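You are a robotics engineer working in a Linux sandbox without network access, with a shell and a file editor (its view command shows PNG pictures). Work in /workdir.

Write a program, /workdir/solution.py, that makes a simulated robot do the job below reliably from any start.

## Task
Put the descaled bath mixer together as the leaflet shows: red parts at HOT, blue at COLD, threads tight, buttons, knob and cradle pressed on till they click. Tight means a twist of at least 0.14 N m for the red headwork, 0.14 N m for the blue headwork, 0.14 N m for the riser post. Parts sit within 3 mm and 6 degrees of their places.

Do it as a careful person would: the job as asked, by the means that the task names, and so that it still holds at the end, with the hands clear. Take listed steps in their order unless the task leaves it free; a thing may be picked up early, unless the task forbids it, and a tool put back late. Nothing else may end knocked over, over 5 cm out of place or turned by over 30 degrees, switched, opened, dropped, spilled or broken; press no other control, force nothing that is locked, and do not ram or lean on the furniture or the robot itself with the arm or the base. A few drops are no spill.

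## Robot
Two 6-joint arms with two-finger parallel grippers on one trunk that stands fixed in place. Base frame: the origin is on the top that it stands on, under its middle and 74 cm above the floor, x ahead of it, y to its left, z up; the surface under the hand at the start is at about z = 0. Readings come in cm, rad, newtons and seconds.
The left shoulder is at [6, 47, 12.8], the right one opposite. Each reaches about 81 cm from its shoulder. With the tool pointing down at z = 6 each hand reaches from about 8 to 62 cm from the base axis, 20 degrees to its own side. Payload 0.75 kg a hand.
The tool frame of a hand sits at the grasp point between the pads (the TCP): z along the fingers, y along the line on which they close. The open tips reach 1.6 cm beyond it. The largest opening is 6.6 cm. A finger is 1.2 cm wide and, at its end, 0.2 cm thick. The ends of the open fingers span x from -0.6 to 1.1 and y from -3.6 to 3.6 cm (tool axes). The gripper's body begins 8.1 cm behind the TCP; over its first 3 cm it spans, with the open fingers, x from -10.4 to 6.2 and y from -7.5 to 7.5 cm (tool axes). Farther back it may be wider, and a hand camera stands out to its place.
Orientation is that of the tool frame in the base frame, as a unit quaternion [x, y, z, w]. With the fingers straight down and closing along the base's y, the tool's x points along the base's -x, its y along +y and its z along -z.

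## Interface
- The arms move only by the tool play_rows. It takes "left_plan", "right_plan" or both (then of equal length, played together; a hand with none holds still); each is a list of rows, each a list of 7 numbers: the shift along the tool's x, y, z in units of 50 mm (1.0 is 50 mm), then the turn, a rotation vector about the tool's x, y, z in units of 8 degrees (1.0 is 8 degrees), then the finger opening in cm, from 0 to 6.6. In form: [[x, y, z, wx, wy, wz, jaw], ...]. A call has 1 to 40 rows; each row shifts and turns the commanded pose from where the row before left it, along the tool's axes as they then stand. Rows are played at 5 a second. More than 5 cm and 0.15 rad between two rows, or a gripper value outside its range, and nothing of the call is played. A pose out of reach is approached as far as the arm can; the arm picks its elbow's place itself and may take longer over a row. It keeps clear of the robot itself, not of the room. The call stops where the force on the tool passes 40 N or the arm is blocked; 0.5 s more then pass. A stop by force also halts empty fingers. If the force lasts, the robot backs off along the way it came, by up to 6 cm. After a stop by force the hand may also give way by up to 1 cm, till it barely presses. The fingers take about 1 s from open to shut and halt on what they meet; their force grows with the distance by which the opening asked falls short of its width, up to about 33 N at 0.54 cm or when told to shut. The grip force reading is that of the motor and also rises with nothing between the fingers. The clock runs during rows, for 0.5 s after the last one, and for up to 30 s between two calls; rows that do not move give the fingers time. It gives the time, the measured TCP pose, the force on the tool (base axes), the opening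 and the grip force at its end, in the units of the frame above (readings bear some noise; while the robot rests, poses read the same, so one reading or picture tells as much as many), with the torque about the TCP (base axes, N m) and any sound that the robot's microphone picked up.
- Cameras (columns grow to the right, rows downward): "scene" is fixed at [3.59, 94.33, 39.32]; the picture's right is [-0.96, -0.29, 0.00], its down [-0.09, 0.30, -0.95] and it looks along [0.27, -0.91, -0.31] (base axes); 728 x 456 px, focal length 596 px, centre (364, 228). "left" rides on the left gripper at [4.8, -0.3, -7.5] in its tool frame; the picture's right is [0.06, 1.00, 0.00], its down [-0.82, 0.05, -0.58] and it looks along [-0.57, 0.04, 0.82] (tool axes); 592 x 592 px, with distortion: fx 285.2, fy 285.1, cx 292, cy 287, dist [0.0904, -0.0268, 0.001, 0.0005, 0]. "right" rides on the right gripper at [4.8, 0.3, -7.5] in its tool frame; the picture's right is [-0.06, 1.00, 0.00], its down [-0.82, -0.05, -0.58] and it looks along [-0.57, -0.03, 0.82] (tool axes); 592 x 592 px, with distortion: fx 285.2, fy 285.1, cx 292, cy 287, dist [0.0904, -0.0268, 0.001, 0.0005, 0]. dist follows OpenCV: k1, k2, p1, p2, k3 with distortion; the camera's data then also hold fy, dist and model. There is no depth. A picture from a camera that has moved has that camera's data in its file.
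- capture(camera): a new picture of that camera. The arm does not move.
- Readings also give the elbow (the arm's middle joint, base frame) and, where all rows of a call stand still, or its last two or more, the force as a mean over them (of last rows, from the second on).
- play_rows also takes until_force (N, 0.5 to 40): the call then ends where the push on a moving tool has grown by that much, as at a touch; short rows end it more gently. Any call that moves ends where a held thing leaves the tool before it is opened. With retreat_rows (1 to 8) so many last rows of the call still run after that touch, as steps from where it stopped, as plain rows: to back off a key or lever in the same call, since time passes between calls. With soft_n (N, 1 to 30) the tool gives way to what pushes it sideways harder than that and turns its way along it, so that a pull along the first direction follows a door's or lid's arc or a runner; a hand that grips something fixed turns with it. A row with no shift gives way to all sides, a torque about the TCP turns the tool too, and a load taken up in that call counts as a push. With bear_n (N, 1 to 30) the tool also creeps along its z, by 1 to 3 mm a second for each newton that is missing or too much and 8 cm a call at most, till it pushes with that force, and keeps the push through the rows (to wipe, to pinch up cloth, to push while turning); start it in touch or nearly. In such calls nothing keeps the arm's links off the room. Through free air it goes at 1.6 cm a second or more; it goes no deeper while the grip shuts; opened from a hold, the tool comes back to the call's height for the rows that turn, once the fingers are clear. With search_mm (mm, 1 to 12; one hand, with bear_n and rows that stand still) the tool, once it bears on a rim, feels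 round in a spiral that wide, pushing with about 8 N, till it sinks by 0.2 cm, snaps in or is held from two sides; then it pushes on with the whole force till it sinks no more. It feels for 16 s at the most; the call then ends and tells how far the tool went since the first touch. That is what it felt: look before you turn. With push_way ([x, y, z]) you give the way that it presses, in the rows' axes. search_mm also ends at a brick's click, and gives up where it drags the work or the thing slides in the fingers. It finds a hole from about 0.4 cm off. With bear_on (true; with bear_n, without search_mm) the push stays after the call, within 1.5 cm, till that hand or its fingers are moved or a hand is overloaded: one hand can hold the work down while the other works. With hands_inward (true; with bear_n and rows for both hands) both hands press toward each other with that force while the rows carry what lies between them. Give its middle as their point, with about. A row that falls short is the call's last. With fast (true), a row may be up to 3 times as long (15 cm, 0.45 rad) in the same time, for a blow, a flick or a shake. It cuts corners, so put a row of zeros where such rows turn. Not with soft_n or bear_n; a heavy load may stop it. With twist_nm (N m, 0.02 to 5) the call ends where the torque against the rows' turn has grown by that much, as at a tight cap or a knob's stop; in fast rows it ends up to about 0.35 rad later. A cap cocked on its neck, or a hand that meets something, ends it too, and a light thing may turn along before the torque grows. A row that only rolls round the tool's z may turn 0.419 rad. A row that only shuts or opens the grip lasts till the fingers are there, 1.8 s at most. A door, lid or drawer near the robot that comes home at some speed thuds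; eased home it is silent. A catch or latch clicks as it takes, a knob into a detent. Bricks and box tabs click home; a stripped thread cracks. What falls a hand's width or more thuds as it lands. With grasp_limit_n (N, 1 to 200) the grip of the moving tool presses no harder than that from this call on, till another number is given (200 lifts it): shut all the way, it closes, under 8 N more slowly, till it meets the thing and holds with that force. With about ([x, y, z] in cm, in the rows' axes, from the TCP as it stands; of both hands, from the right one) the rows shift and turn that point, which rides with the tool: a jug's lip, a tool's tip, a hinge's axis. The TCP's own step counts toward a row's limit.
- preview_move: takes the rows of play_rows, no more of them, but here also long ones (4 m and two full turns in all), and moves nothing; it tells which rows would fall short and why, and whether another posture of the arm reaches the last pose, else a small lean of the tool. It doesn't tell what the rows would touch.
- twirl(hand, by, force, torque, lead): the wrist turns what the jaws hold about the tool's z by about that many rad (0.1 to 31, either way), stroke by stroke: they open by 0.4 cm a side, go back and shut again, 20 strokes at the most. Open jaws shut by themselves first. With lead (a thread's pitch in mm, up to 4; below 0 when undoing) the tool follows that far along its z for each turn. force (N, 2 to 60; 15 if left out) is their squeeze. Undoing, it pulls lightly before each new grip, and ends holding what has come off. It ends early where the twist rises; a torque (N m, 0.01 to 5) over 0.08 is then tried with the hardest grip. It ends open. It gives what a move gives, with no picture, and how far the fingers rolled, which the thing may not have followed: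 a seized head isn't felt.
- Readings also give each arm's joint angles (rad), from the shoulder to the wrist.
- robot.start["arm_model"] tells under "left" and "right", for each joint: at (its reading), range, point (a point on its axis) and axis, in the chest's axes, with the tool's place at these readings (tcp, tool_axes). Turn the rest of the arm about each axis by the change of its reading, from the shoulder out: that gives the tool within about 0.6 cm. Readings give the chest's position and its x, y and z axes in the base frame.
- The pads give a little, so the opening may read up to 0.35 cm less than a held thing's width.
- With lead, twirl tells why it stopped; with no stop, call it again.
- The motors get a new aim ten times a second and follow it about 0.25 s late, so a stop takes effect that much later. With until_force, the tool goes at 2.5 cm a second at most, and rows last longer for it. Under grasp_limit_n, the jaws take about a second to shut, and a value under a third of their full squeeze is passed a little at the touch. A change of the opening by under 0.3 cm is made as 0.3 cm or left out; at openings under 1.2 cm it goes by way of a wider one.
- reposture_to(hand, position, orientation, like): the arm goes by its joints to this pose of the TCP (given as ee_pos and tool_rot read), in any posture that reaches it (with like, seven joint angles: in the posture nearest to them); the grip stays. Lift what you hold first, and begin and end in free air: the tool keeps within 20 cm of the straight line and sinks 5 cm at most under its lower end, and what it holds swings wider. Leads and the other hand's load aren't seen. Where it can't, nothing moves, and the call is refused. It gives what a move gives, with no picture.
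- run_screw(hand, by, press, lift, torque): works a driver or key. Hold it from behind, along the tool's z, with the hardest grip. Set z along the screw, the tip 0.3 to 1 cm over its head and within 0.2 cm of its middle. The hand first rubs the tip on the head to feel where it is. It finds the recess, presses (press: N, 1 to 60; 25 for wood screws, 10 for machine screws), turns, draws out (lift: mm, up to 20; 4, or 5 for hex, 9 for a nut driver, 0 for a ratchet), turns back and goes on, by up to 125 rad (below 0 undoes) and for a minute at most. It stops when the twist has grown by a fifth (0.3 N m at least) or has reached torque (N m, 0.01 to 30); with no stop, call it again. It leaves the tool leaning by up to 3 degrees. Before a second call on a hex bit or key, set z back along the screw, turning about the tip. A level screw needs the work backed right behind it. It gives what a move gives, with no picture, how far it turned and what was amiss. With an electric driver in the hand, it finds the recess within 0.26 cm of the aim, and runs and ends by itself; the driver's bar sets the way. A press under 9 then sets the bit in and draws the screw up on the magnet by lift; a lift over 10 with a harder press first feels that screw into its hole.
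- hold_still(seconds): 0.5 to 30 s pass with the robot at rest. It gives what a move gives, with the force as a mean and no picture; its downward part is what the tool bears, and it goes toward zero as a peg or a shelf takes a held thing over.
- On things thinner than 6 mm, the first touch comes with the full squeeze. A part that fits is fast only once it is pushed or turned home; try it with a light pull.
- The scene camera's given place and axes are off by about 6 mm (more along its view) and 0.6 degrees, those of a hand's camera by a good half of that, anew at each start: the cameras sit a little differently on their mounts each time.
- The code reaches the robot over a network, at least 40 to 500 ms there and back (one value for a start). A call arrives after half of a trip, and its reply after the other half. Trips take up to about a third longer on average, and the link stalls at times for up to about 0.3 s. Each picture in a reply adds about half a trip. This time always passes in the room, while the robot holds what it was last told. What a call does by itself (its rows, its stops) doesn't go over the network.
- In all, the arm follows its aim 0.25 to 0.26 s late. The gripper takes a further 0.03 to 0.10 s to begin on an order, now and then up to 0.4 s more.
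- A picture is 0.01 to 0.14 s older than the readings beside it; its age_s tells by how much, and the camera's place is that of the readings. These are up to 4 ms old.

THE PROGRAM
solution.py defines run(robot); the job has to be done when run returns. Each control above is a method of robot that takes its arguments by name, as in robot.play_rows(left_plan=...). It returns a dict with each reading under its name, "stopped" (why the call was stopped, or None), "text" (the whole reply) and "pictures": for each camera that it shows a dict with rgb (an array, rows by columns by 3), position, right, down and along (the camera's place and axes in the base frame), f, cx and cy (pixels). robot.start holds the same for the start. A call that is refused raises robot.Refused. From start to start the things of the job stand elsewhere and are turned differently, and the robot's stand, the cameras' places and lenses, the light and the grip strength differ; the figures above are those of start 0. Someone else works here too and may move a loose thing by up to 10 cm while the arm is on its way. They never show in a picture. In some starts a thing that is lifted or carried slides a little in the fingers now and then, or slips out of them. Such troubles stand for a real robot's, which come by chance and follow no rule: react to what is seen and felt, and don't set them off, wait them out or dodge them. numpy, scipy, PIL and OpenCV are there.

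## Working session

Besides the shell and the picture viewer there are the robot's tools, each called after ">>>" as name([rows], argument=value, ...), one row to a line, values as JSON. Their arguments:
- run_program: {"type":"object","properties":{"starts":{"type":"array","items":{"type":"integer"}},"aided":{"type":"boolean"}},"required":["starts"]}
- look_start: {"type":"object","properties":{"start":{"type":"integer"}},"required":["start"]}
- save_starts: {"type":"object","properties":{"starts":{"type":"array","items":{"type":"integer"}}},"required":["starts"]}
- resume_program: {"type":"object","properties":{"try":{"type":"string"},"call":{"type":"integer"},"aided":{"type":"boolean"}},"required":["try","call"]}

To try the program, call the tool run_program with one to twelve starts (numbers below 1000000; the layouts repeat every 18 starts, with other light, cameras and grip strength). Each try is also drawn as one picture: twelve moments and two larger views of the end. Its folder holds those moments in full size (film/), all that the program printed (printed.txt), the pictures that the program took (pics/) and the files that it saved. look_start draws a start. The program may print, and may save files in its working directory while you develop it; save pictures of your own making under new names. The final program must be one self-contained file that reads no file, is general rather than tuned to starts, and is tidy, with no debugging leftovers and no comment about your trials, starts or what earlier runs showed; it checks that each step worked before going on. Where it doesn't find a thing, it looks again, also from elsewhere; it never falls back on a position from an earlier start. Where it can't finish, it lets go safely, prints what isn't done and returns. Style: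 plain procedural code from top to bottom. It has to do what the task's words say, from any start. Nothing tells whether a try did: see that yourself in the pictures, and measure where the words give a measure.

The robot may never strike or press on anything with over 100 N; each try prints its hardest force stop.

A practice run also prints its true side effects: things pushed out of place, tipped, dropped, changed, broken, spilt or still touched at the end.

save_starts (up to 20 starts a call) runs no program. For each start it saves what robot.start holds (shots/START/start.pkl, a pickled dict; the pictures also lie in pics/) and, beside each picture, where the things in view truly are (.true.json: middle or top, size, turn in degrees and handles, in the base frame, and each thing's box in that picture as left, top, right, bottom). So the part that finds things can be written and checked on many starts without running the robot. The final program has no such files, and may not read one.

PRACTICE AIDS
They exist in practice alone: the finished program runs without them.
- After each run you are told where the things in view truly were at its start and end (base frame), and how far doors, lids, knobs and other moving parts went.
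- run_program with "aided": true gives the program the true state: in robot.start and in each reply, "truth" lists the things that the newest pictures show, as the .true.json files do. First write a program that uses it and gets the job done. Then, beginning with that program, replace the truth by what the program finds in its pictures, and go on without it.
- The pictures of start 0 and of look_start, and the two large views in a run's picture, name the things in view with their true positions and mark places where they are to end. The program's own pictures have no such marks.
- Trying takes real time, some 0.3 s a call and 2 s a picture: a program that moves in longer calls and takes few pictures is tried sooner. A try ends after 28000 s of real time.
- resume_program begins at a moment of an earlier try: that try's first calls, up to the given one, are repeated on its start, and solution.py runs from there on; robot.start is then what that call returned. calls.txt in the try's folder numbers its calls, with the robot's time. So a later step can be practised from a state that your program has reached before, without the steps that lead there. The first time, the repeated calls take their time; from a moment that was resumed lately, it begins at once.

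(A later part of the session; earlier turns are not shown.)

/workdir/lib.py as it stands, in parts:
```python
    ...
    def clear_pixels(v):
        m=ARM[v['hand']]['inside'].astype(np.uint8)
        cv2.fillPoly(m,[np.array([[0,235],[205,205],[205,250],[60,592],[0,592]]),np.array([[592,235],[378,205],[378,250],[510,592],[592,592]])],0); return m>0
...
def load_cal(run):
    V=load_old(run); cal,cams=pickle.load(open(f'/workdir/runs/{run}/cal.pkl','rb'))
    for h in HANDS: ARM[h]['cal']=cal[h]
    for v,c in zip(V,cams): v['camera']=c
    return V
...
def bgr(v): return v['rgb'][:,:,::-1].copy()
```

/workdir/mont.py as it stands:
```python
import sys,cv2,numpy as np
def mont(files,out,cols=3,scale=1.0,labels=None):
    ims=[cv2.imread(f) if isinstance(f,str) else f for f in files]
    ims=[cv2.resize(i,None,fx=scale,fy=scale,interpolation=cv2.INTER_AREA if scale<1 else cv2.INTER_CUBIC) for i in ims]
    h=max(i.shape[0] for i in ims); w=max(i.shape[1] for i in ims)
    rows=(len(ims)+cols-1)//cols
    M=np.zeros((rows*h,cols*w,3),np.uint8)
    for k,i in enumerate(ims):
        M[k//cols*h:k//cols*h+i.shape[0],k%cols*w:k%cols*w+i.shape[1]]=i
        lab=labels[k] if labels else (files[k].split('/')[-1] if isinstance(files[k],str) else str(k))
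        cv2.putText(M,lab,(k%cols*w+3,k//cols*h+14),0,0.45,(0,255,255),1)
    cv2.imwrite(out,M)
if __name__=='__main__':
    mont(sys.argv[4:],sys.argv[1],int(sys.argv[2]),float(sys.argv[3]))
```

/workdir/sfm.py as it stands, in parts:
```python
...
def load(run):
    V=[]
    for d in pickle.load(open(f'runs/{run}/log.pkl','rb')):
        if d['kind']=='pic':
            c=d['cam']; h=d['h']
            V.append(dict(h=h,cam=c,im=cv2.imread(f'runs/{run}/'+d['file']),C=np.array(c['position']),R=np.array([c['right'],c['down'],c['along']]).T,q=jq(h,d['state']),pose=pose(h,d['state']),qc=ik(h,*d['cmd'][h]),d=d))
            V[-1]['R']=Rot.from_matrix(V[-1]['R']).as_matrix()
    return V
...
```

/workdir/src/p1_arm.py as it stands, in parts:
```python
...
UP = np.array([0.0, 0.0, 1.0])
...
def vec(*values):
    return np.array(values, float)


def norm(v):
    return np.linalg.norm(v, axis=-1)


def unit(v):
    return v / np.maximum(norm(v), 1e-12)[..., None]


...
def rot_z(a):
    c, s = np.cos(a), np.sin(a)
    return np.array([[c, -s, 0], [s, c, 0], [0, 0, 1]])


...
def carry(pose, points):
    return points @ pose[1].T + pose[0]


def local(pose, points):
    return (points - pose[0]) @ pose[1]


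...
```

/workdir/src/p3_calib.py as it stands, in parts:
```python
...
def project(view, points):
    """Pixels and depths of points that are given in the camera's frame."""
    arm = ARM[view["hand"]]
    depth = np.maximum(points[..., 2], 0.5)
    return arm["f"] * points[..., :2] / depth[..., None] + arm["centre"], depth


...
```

View /workdir/v/a.png

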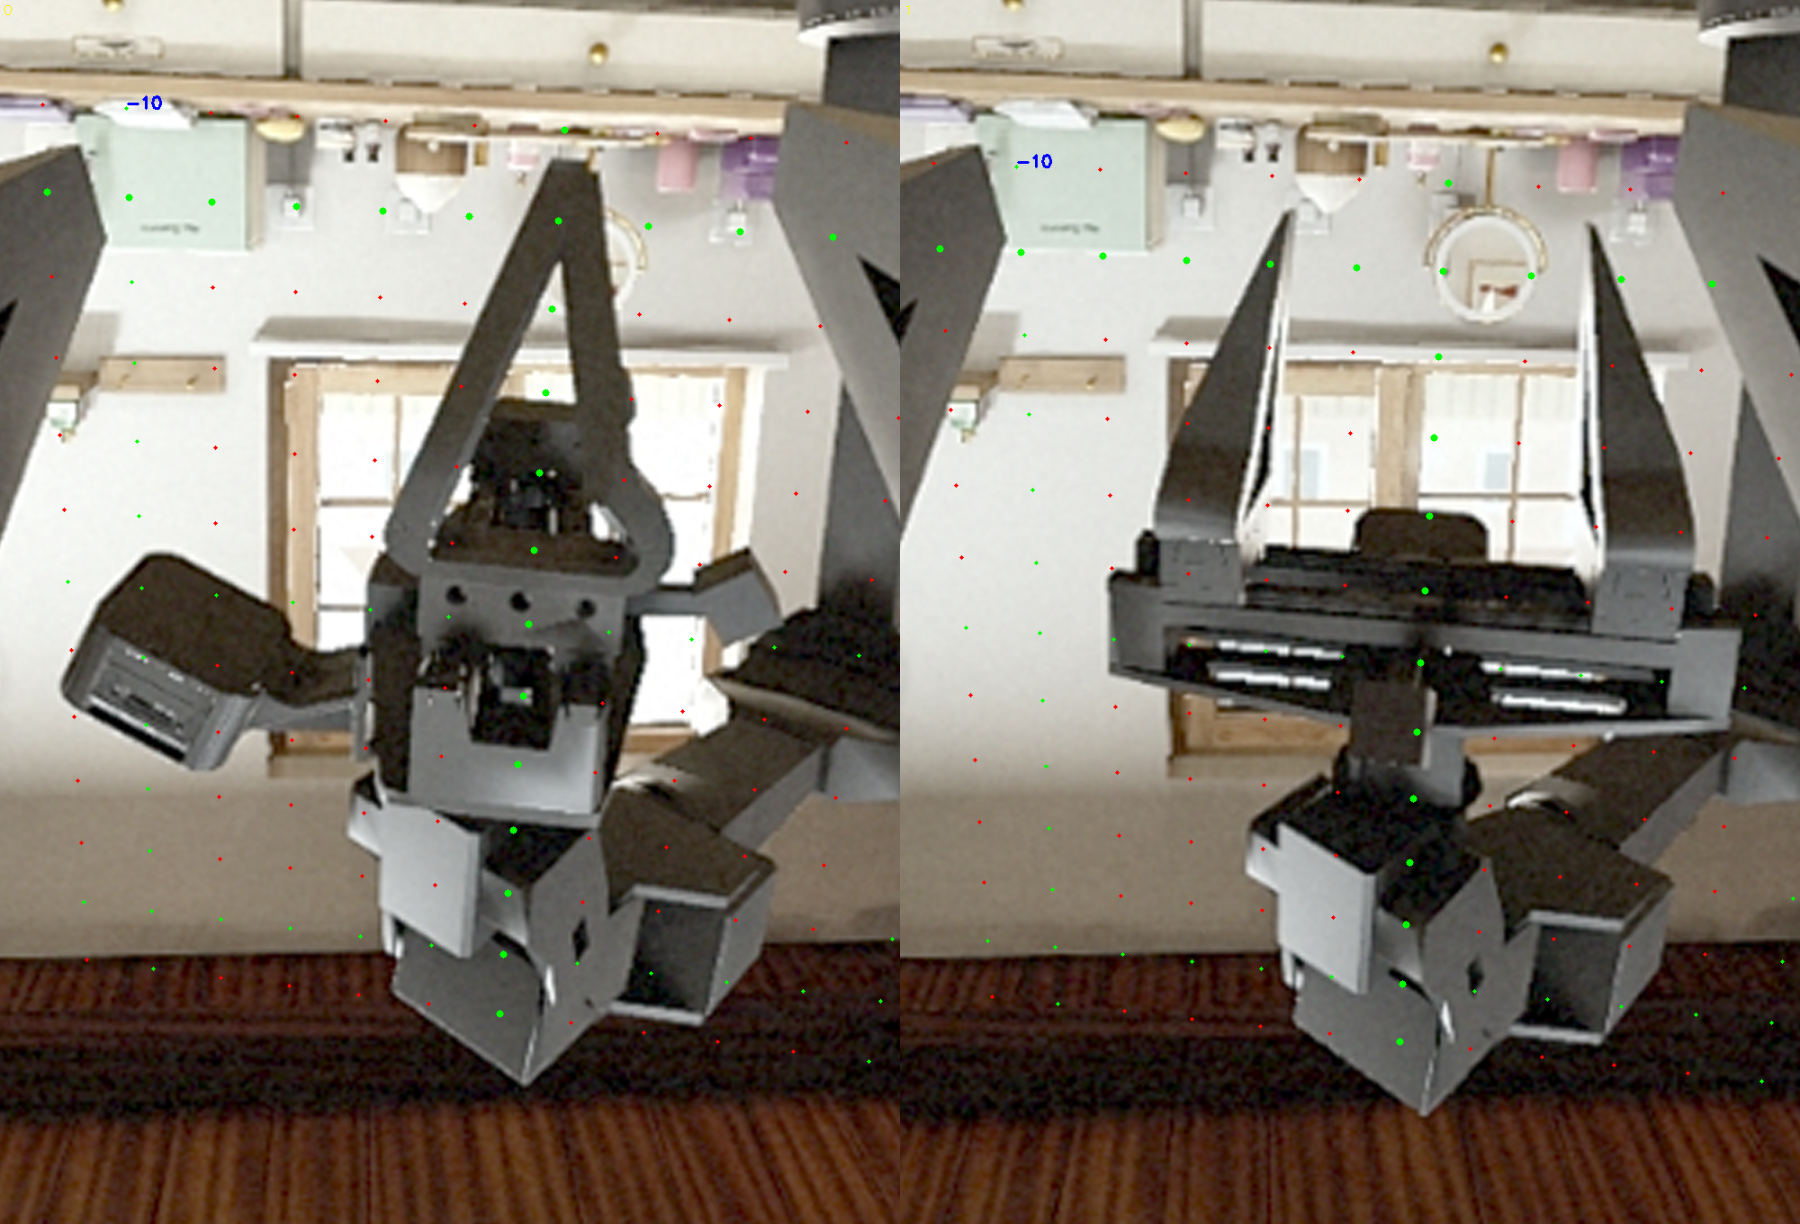

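```bash
cd /workdir
cat > crops2.py <<'E'
from lib import *
import json
def crop(v,P,size,out=440):
    C,R=v['camera']; z=unit(P-C); x=unit(np.cross(z,UP)); y=np.cross(z,x); d=norm(P-C)
    g=(np.arange(out)-out/2+0.5)/out*size
    W=P+g[None,:,None]*x+g[:,None,None]*y
    u=project(v,local(v['camera'],W))[0].astype(np.float32)
    return cv2.remap(bgr(v),u[...,0],u[...,1],cv2.INTER_CUBIC),(C,x,y,P,size,out)
def truth(s): 
    out=[]
    for f in glob.glob(f'/workdir/shots/{s}/pics/*.true.json'):
        d=json.load(open(f)); d=d['things'] if isinstance(d,dict) else d
        for t in d:
            if not any(t['name']==o['name'] and t.get('centre')==o.get('centre') for o in out): out.append(t)
    return out
if __name__=='__main__':
    ims=[]
    for name in sys.argv[1].split(','):
        for run in sys.argv[2].split(','):
            V=load_cal(run)
            for t in truth(run.split('start')[1]):
                if name in t['name']:
                    P=vec(*t['centre']); c=[]
                    for v in V:
                        u,d=project(v,local(v['camera'],P))
                        if 40<u[0]<550 and 30<u[1]<560 and clear_pixels(v)[int(u[1])+10,int(u[0])] and norm(P-v['camera'][0])<float(sys.argv[4]): c.append((unit(v['camera'][0]-P)[2],v))
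                    c.sort(key=lambda a:a[0]); n=int(sys.argv[3])
                    for i in np.unique(np.linspace(0,len(c)-1,n).round().astype(int)) if c else []: ims.append(crop(c[i][1],P,1.25*max(t['size'])+0.6,300)[0])
    mont(ims,'v/a.png',6)
E
python3 crops2.py jumper,piston,knob,"red index" 006_start1,006_start14 3 17
```

```text
(no output)
```

View /workdir/v/a.png

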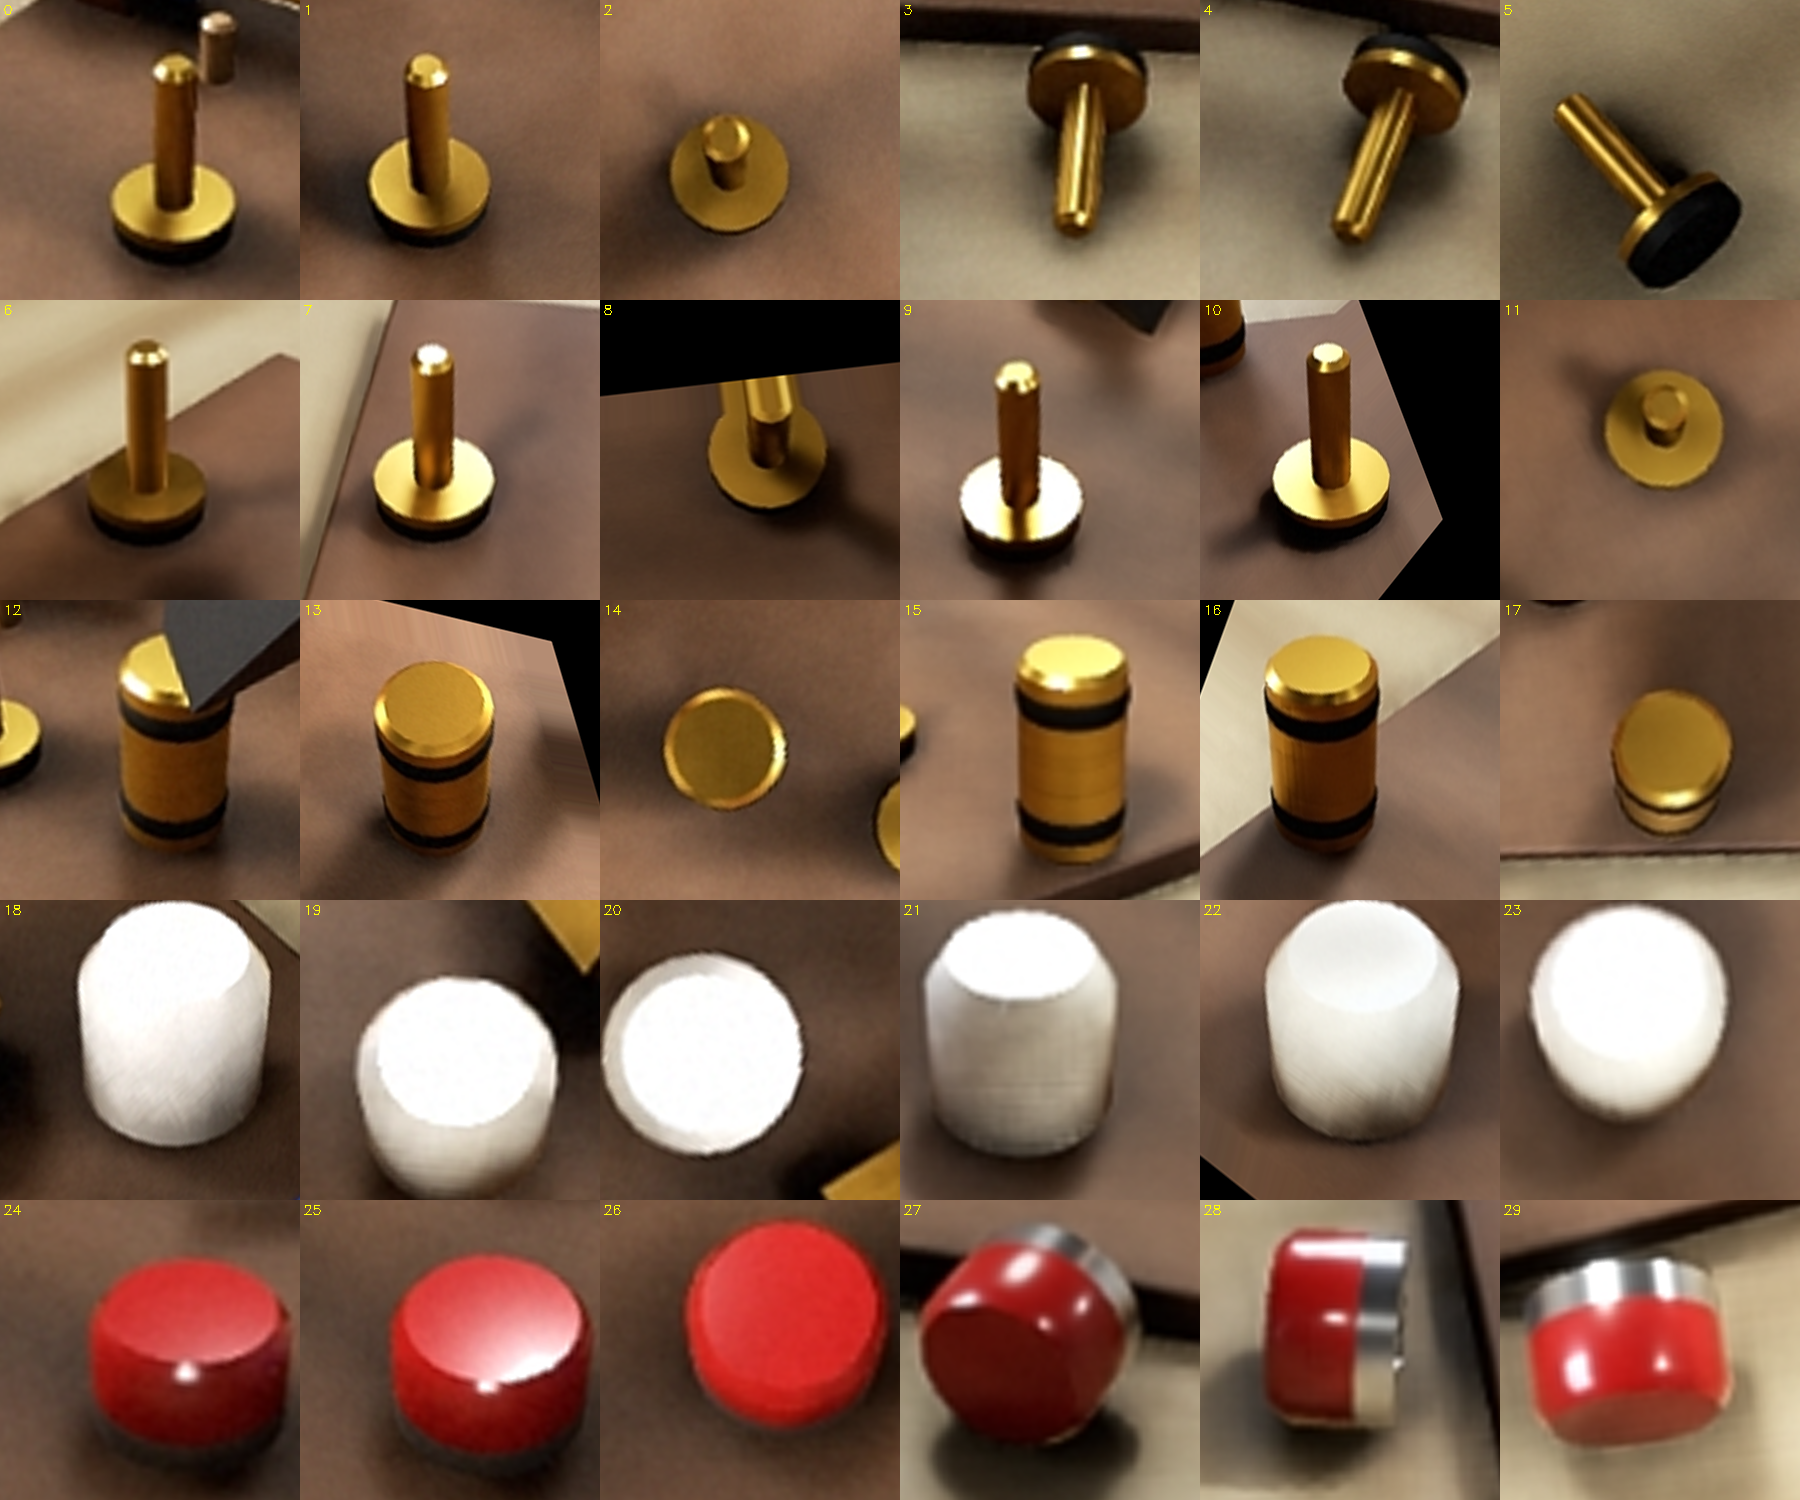

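```bash
cd /workdir && python3 crops2.py "blue head,shroud,handle,riser" 006_start1,006_start14 3 22
```

```text
(no output)
```

View /workdir/v/a.png

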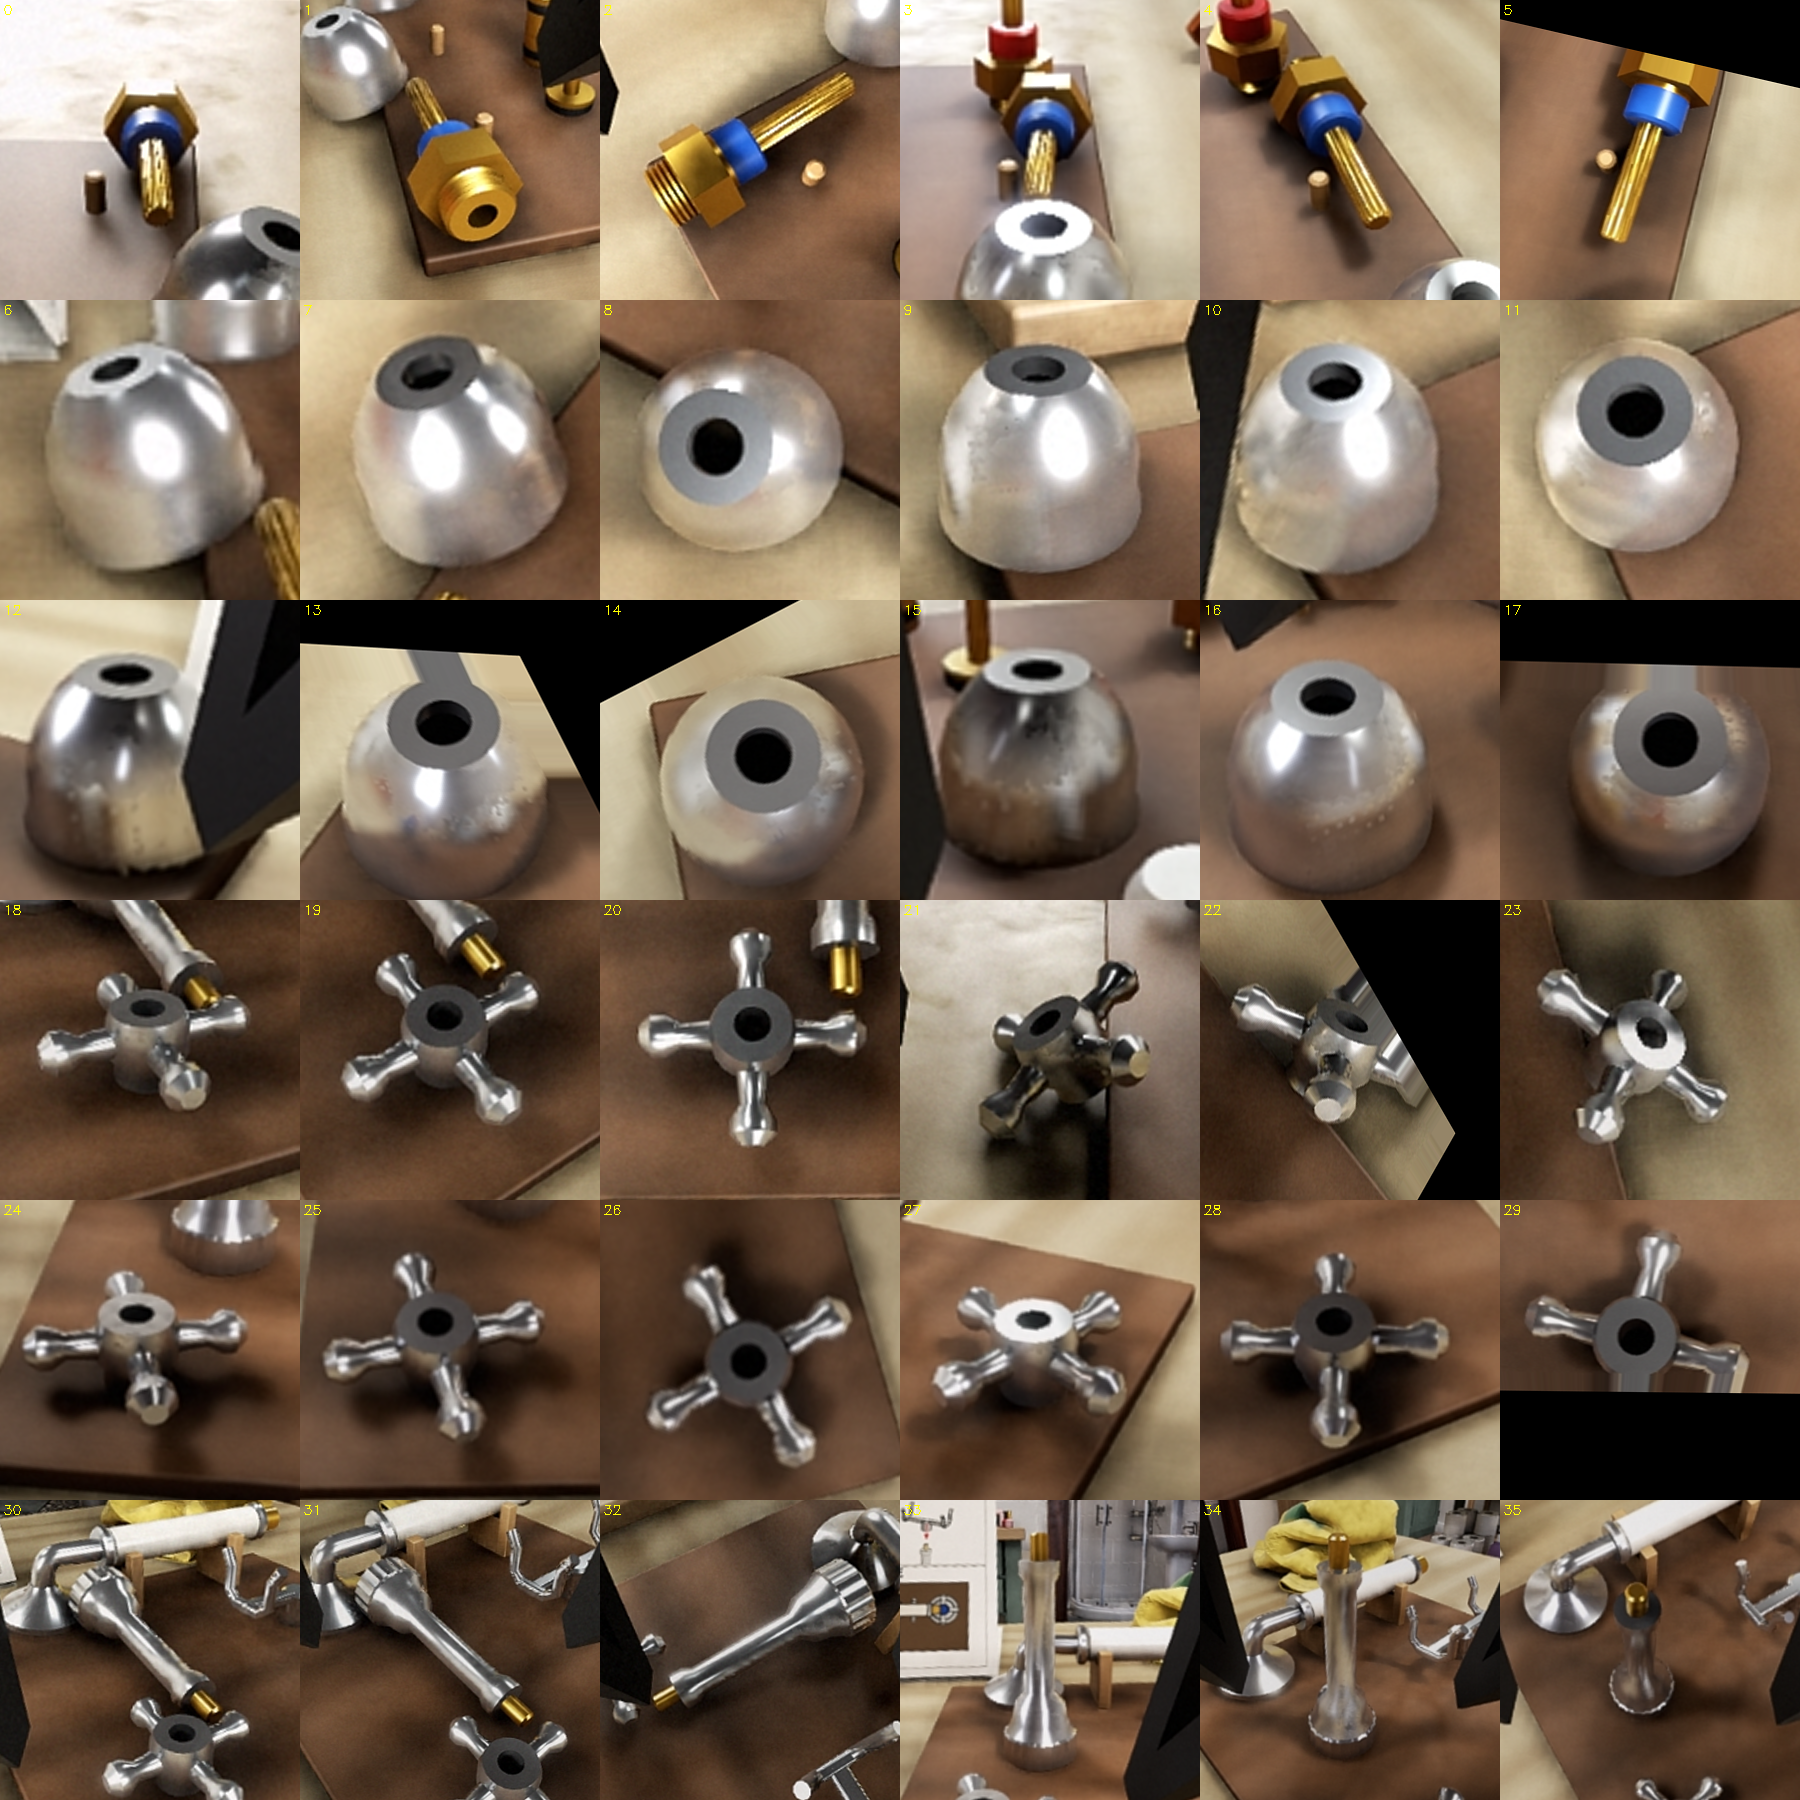

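```bash
cd /workdir && python3 - <<'E'
from crops2 import *
ims=[]
def pick(run,name,n,dmax,size,out,P=None):
    V=load_cal(run)
    for t in truth(run.split('start')[1]):
        if name in t['name']:
            P=vec(*t['centre']); c=[]
            for v in V:
                u,d=project(v,local(v['camera'],P))
                if 60<u[0]<530 and 60<u[1]<560 and clear_pixels(v)[int(u[1])+20,int(u[0])] and norm(P-v['camera'][0])<dmax: c.append((unit(v['camera'][0]-P)[2],v))
            c.sort(key=lambda a:a[0])
            for i in np.unique(np.linspace(0,len(c)-1,n).round().astype(int)) if c else []: ims.append(crop(c[i][1],P,size,out)[0])
for run in('006_start1','006_start14'): pick(run,'cradle',4,22,10.5,450)
for run in('006_start1','006_start14'): pick(run,'shower handset',4,30,23,450)
mont(ims,'v/a.png',4)
E
```

```text
(no output)
```

View /workdir/v/a.png

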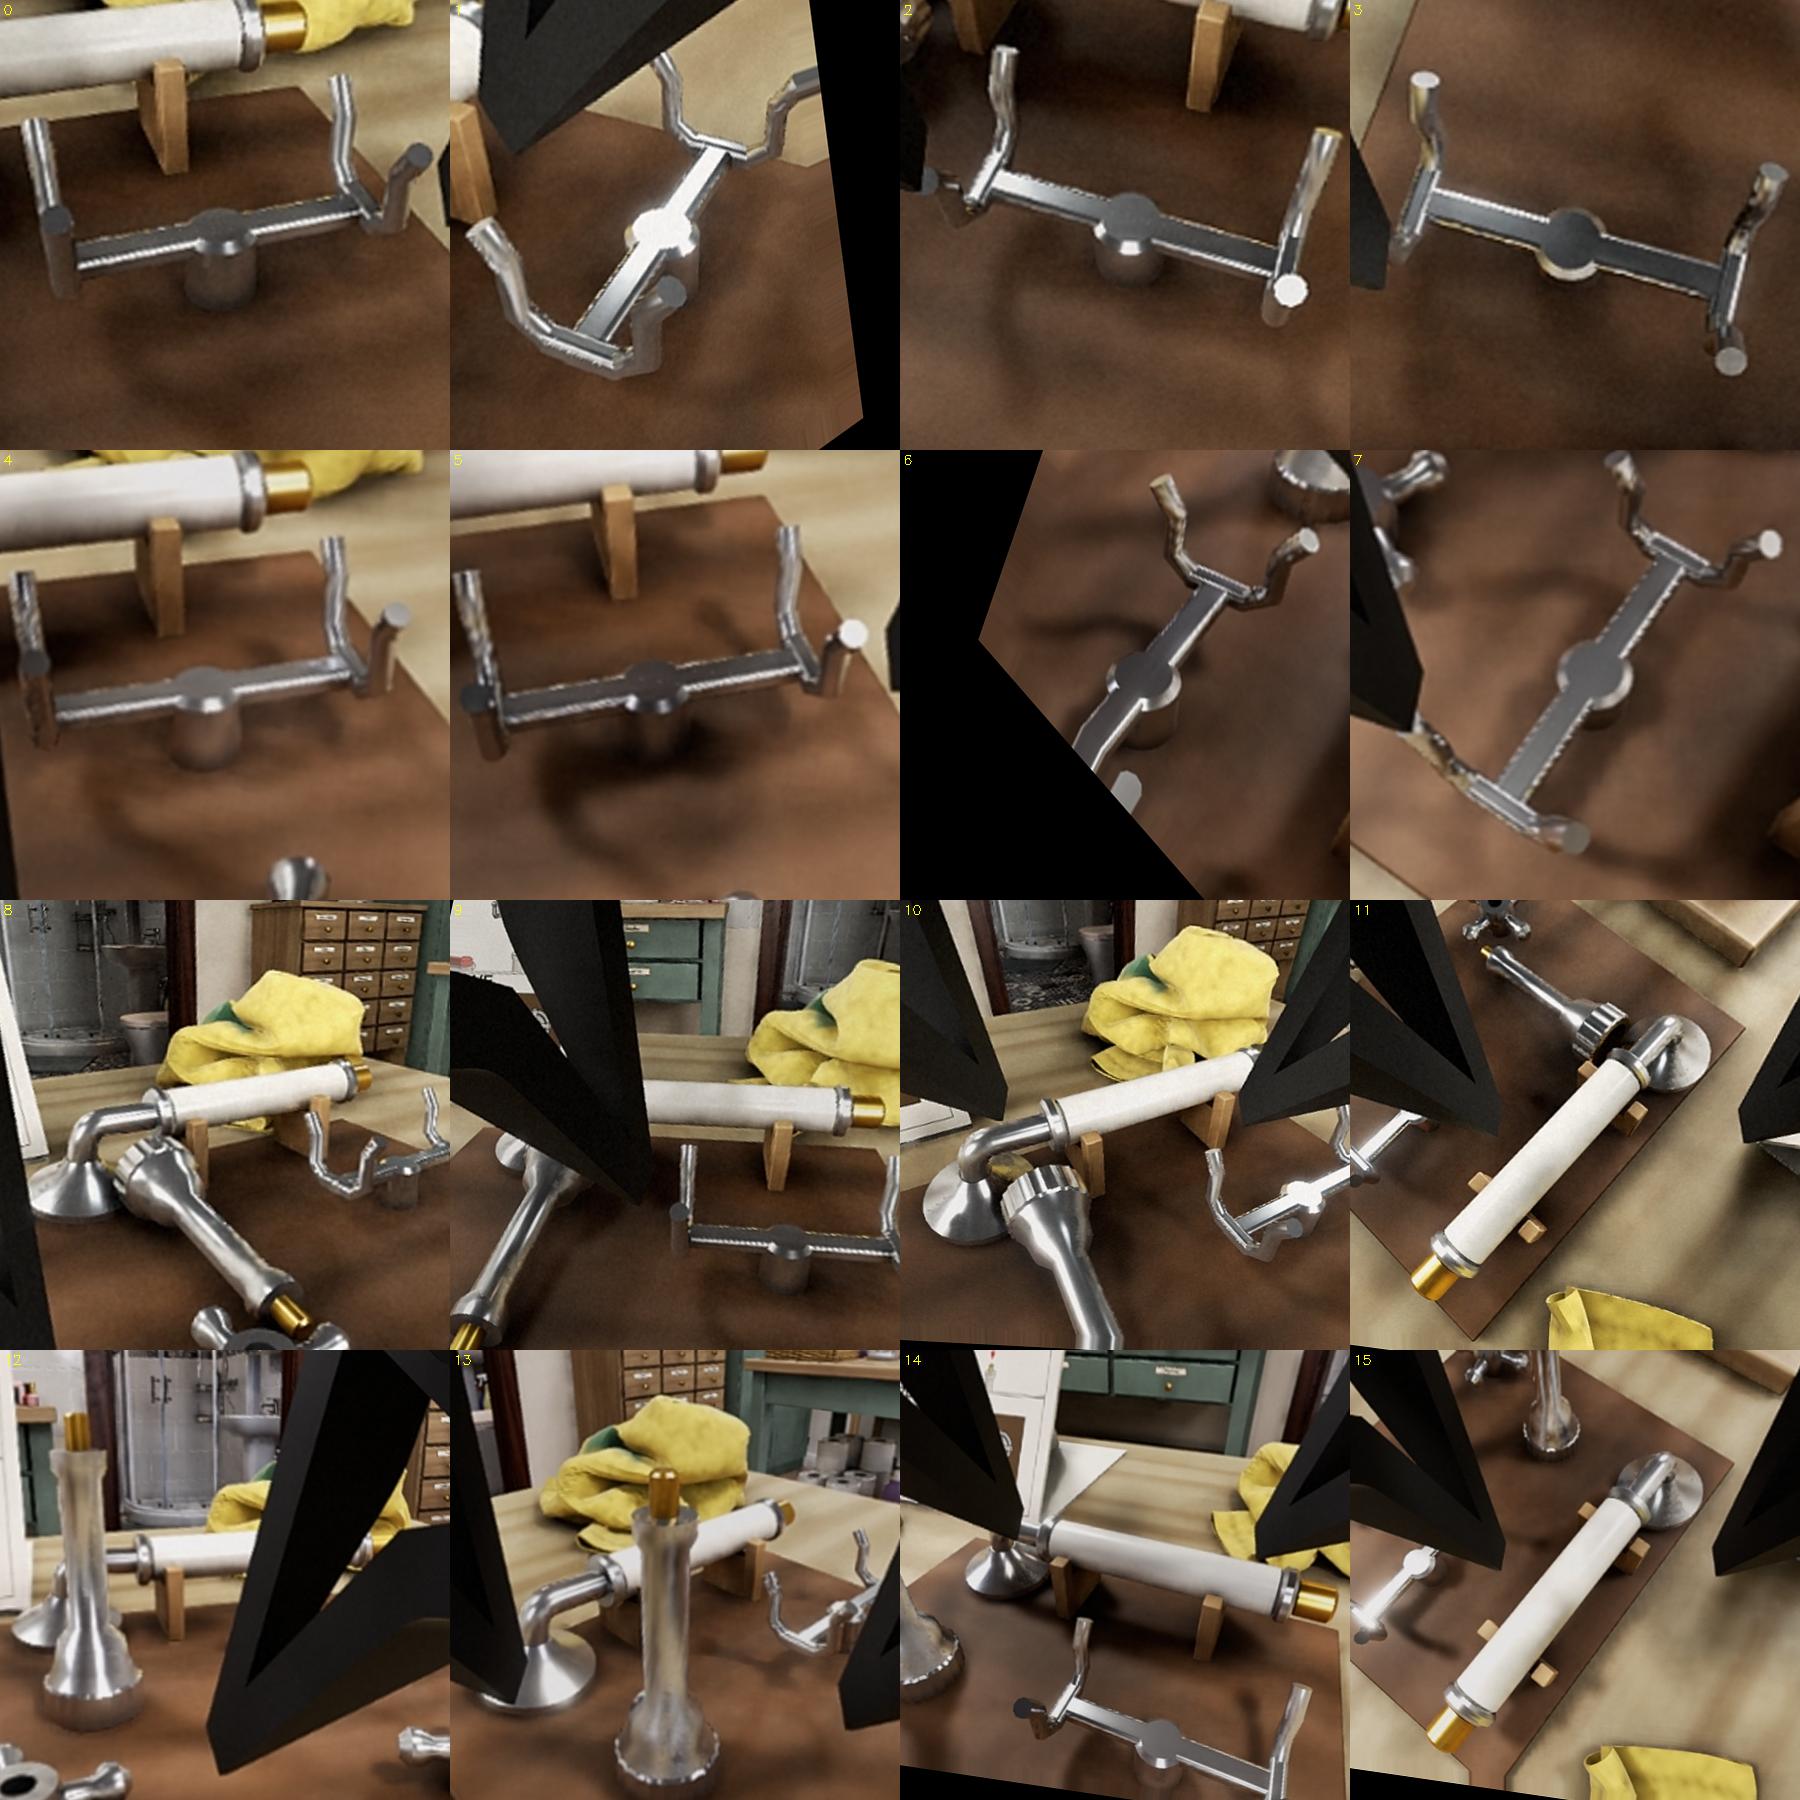

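```bash
cd /workdir && python3 - <<'E'
from crops2 import *
ims=[]
for run in('005_start0','005_start2'):
    V=load_cal(run); t=[t for t in truth(run.split('start')[1]) if 'body' in t['name']][0]; P=vec(*t['centre']); c=[]
    for v in V:
        M=(P*vec(1,1,0),rot_z(rad(t['yaw'])))
        pts=carry(M,np.array([[x,y,z] for x in(-9,-4,0,4,9) for y in(2.3,) for z in (2,8)]+[[0,-4,6]],float))
        u=project(v,local(v['camera'],pts))[0].astype(int); ok=(u>0).all(1)&(u<591).all(1); 
        c.append((clear_pixels(v)[u[ok,1],u[ok,0]].sum()-2*unit(v['camera'][0]-P)[2],v))
    c.sort(key=lambda a:-a[0])
    for s,v in c[:3]: ims.append(crop(v,P,30,900)[0][120:780])
mont(ims,'v/a.png',2)
E
```

```text
(no output)
```

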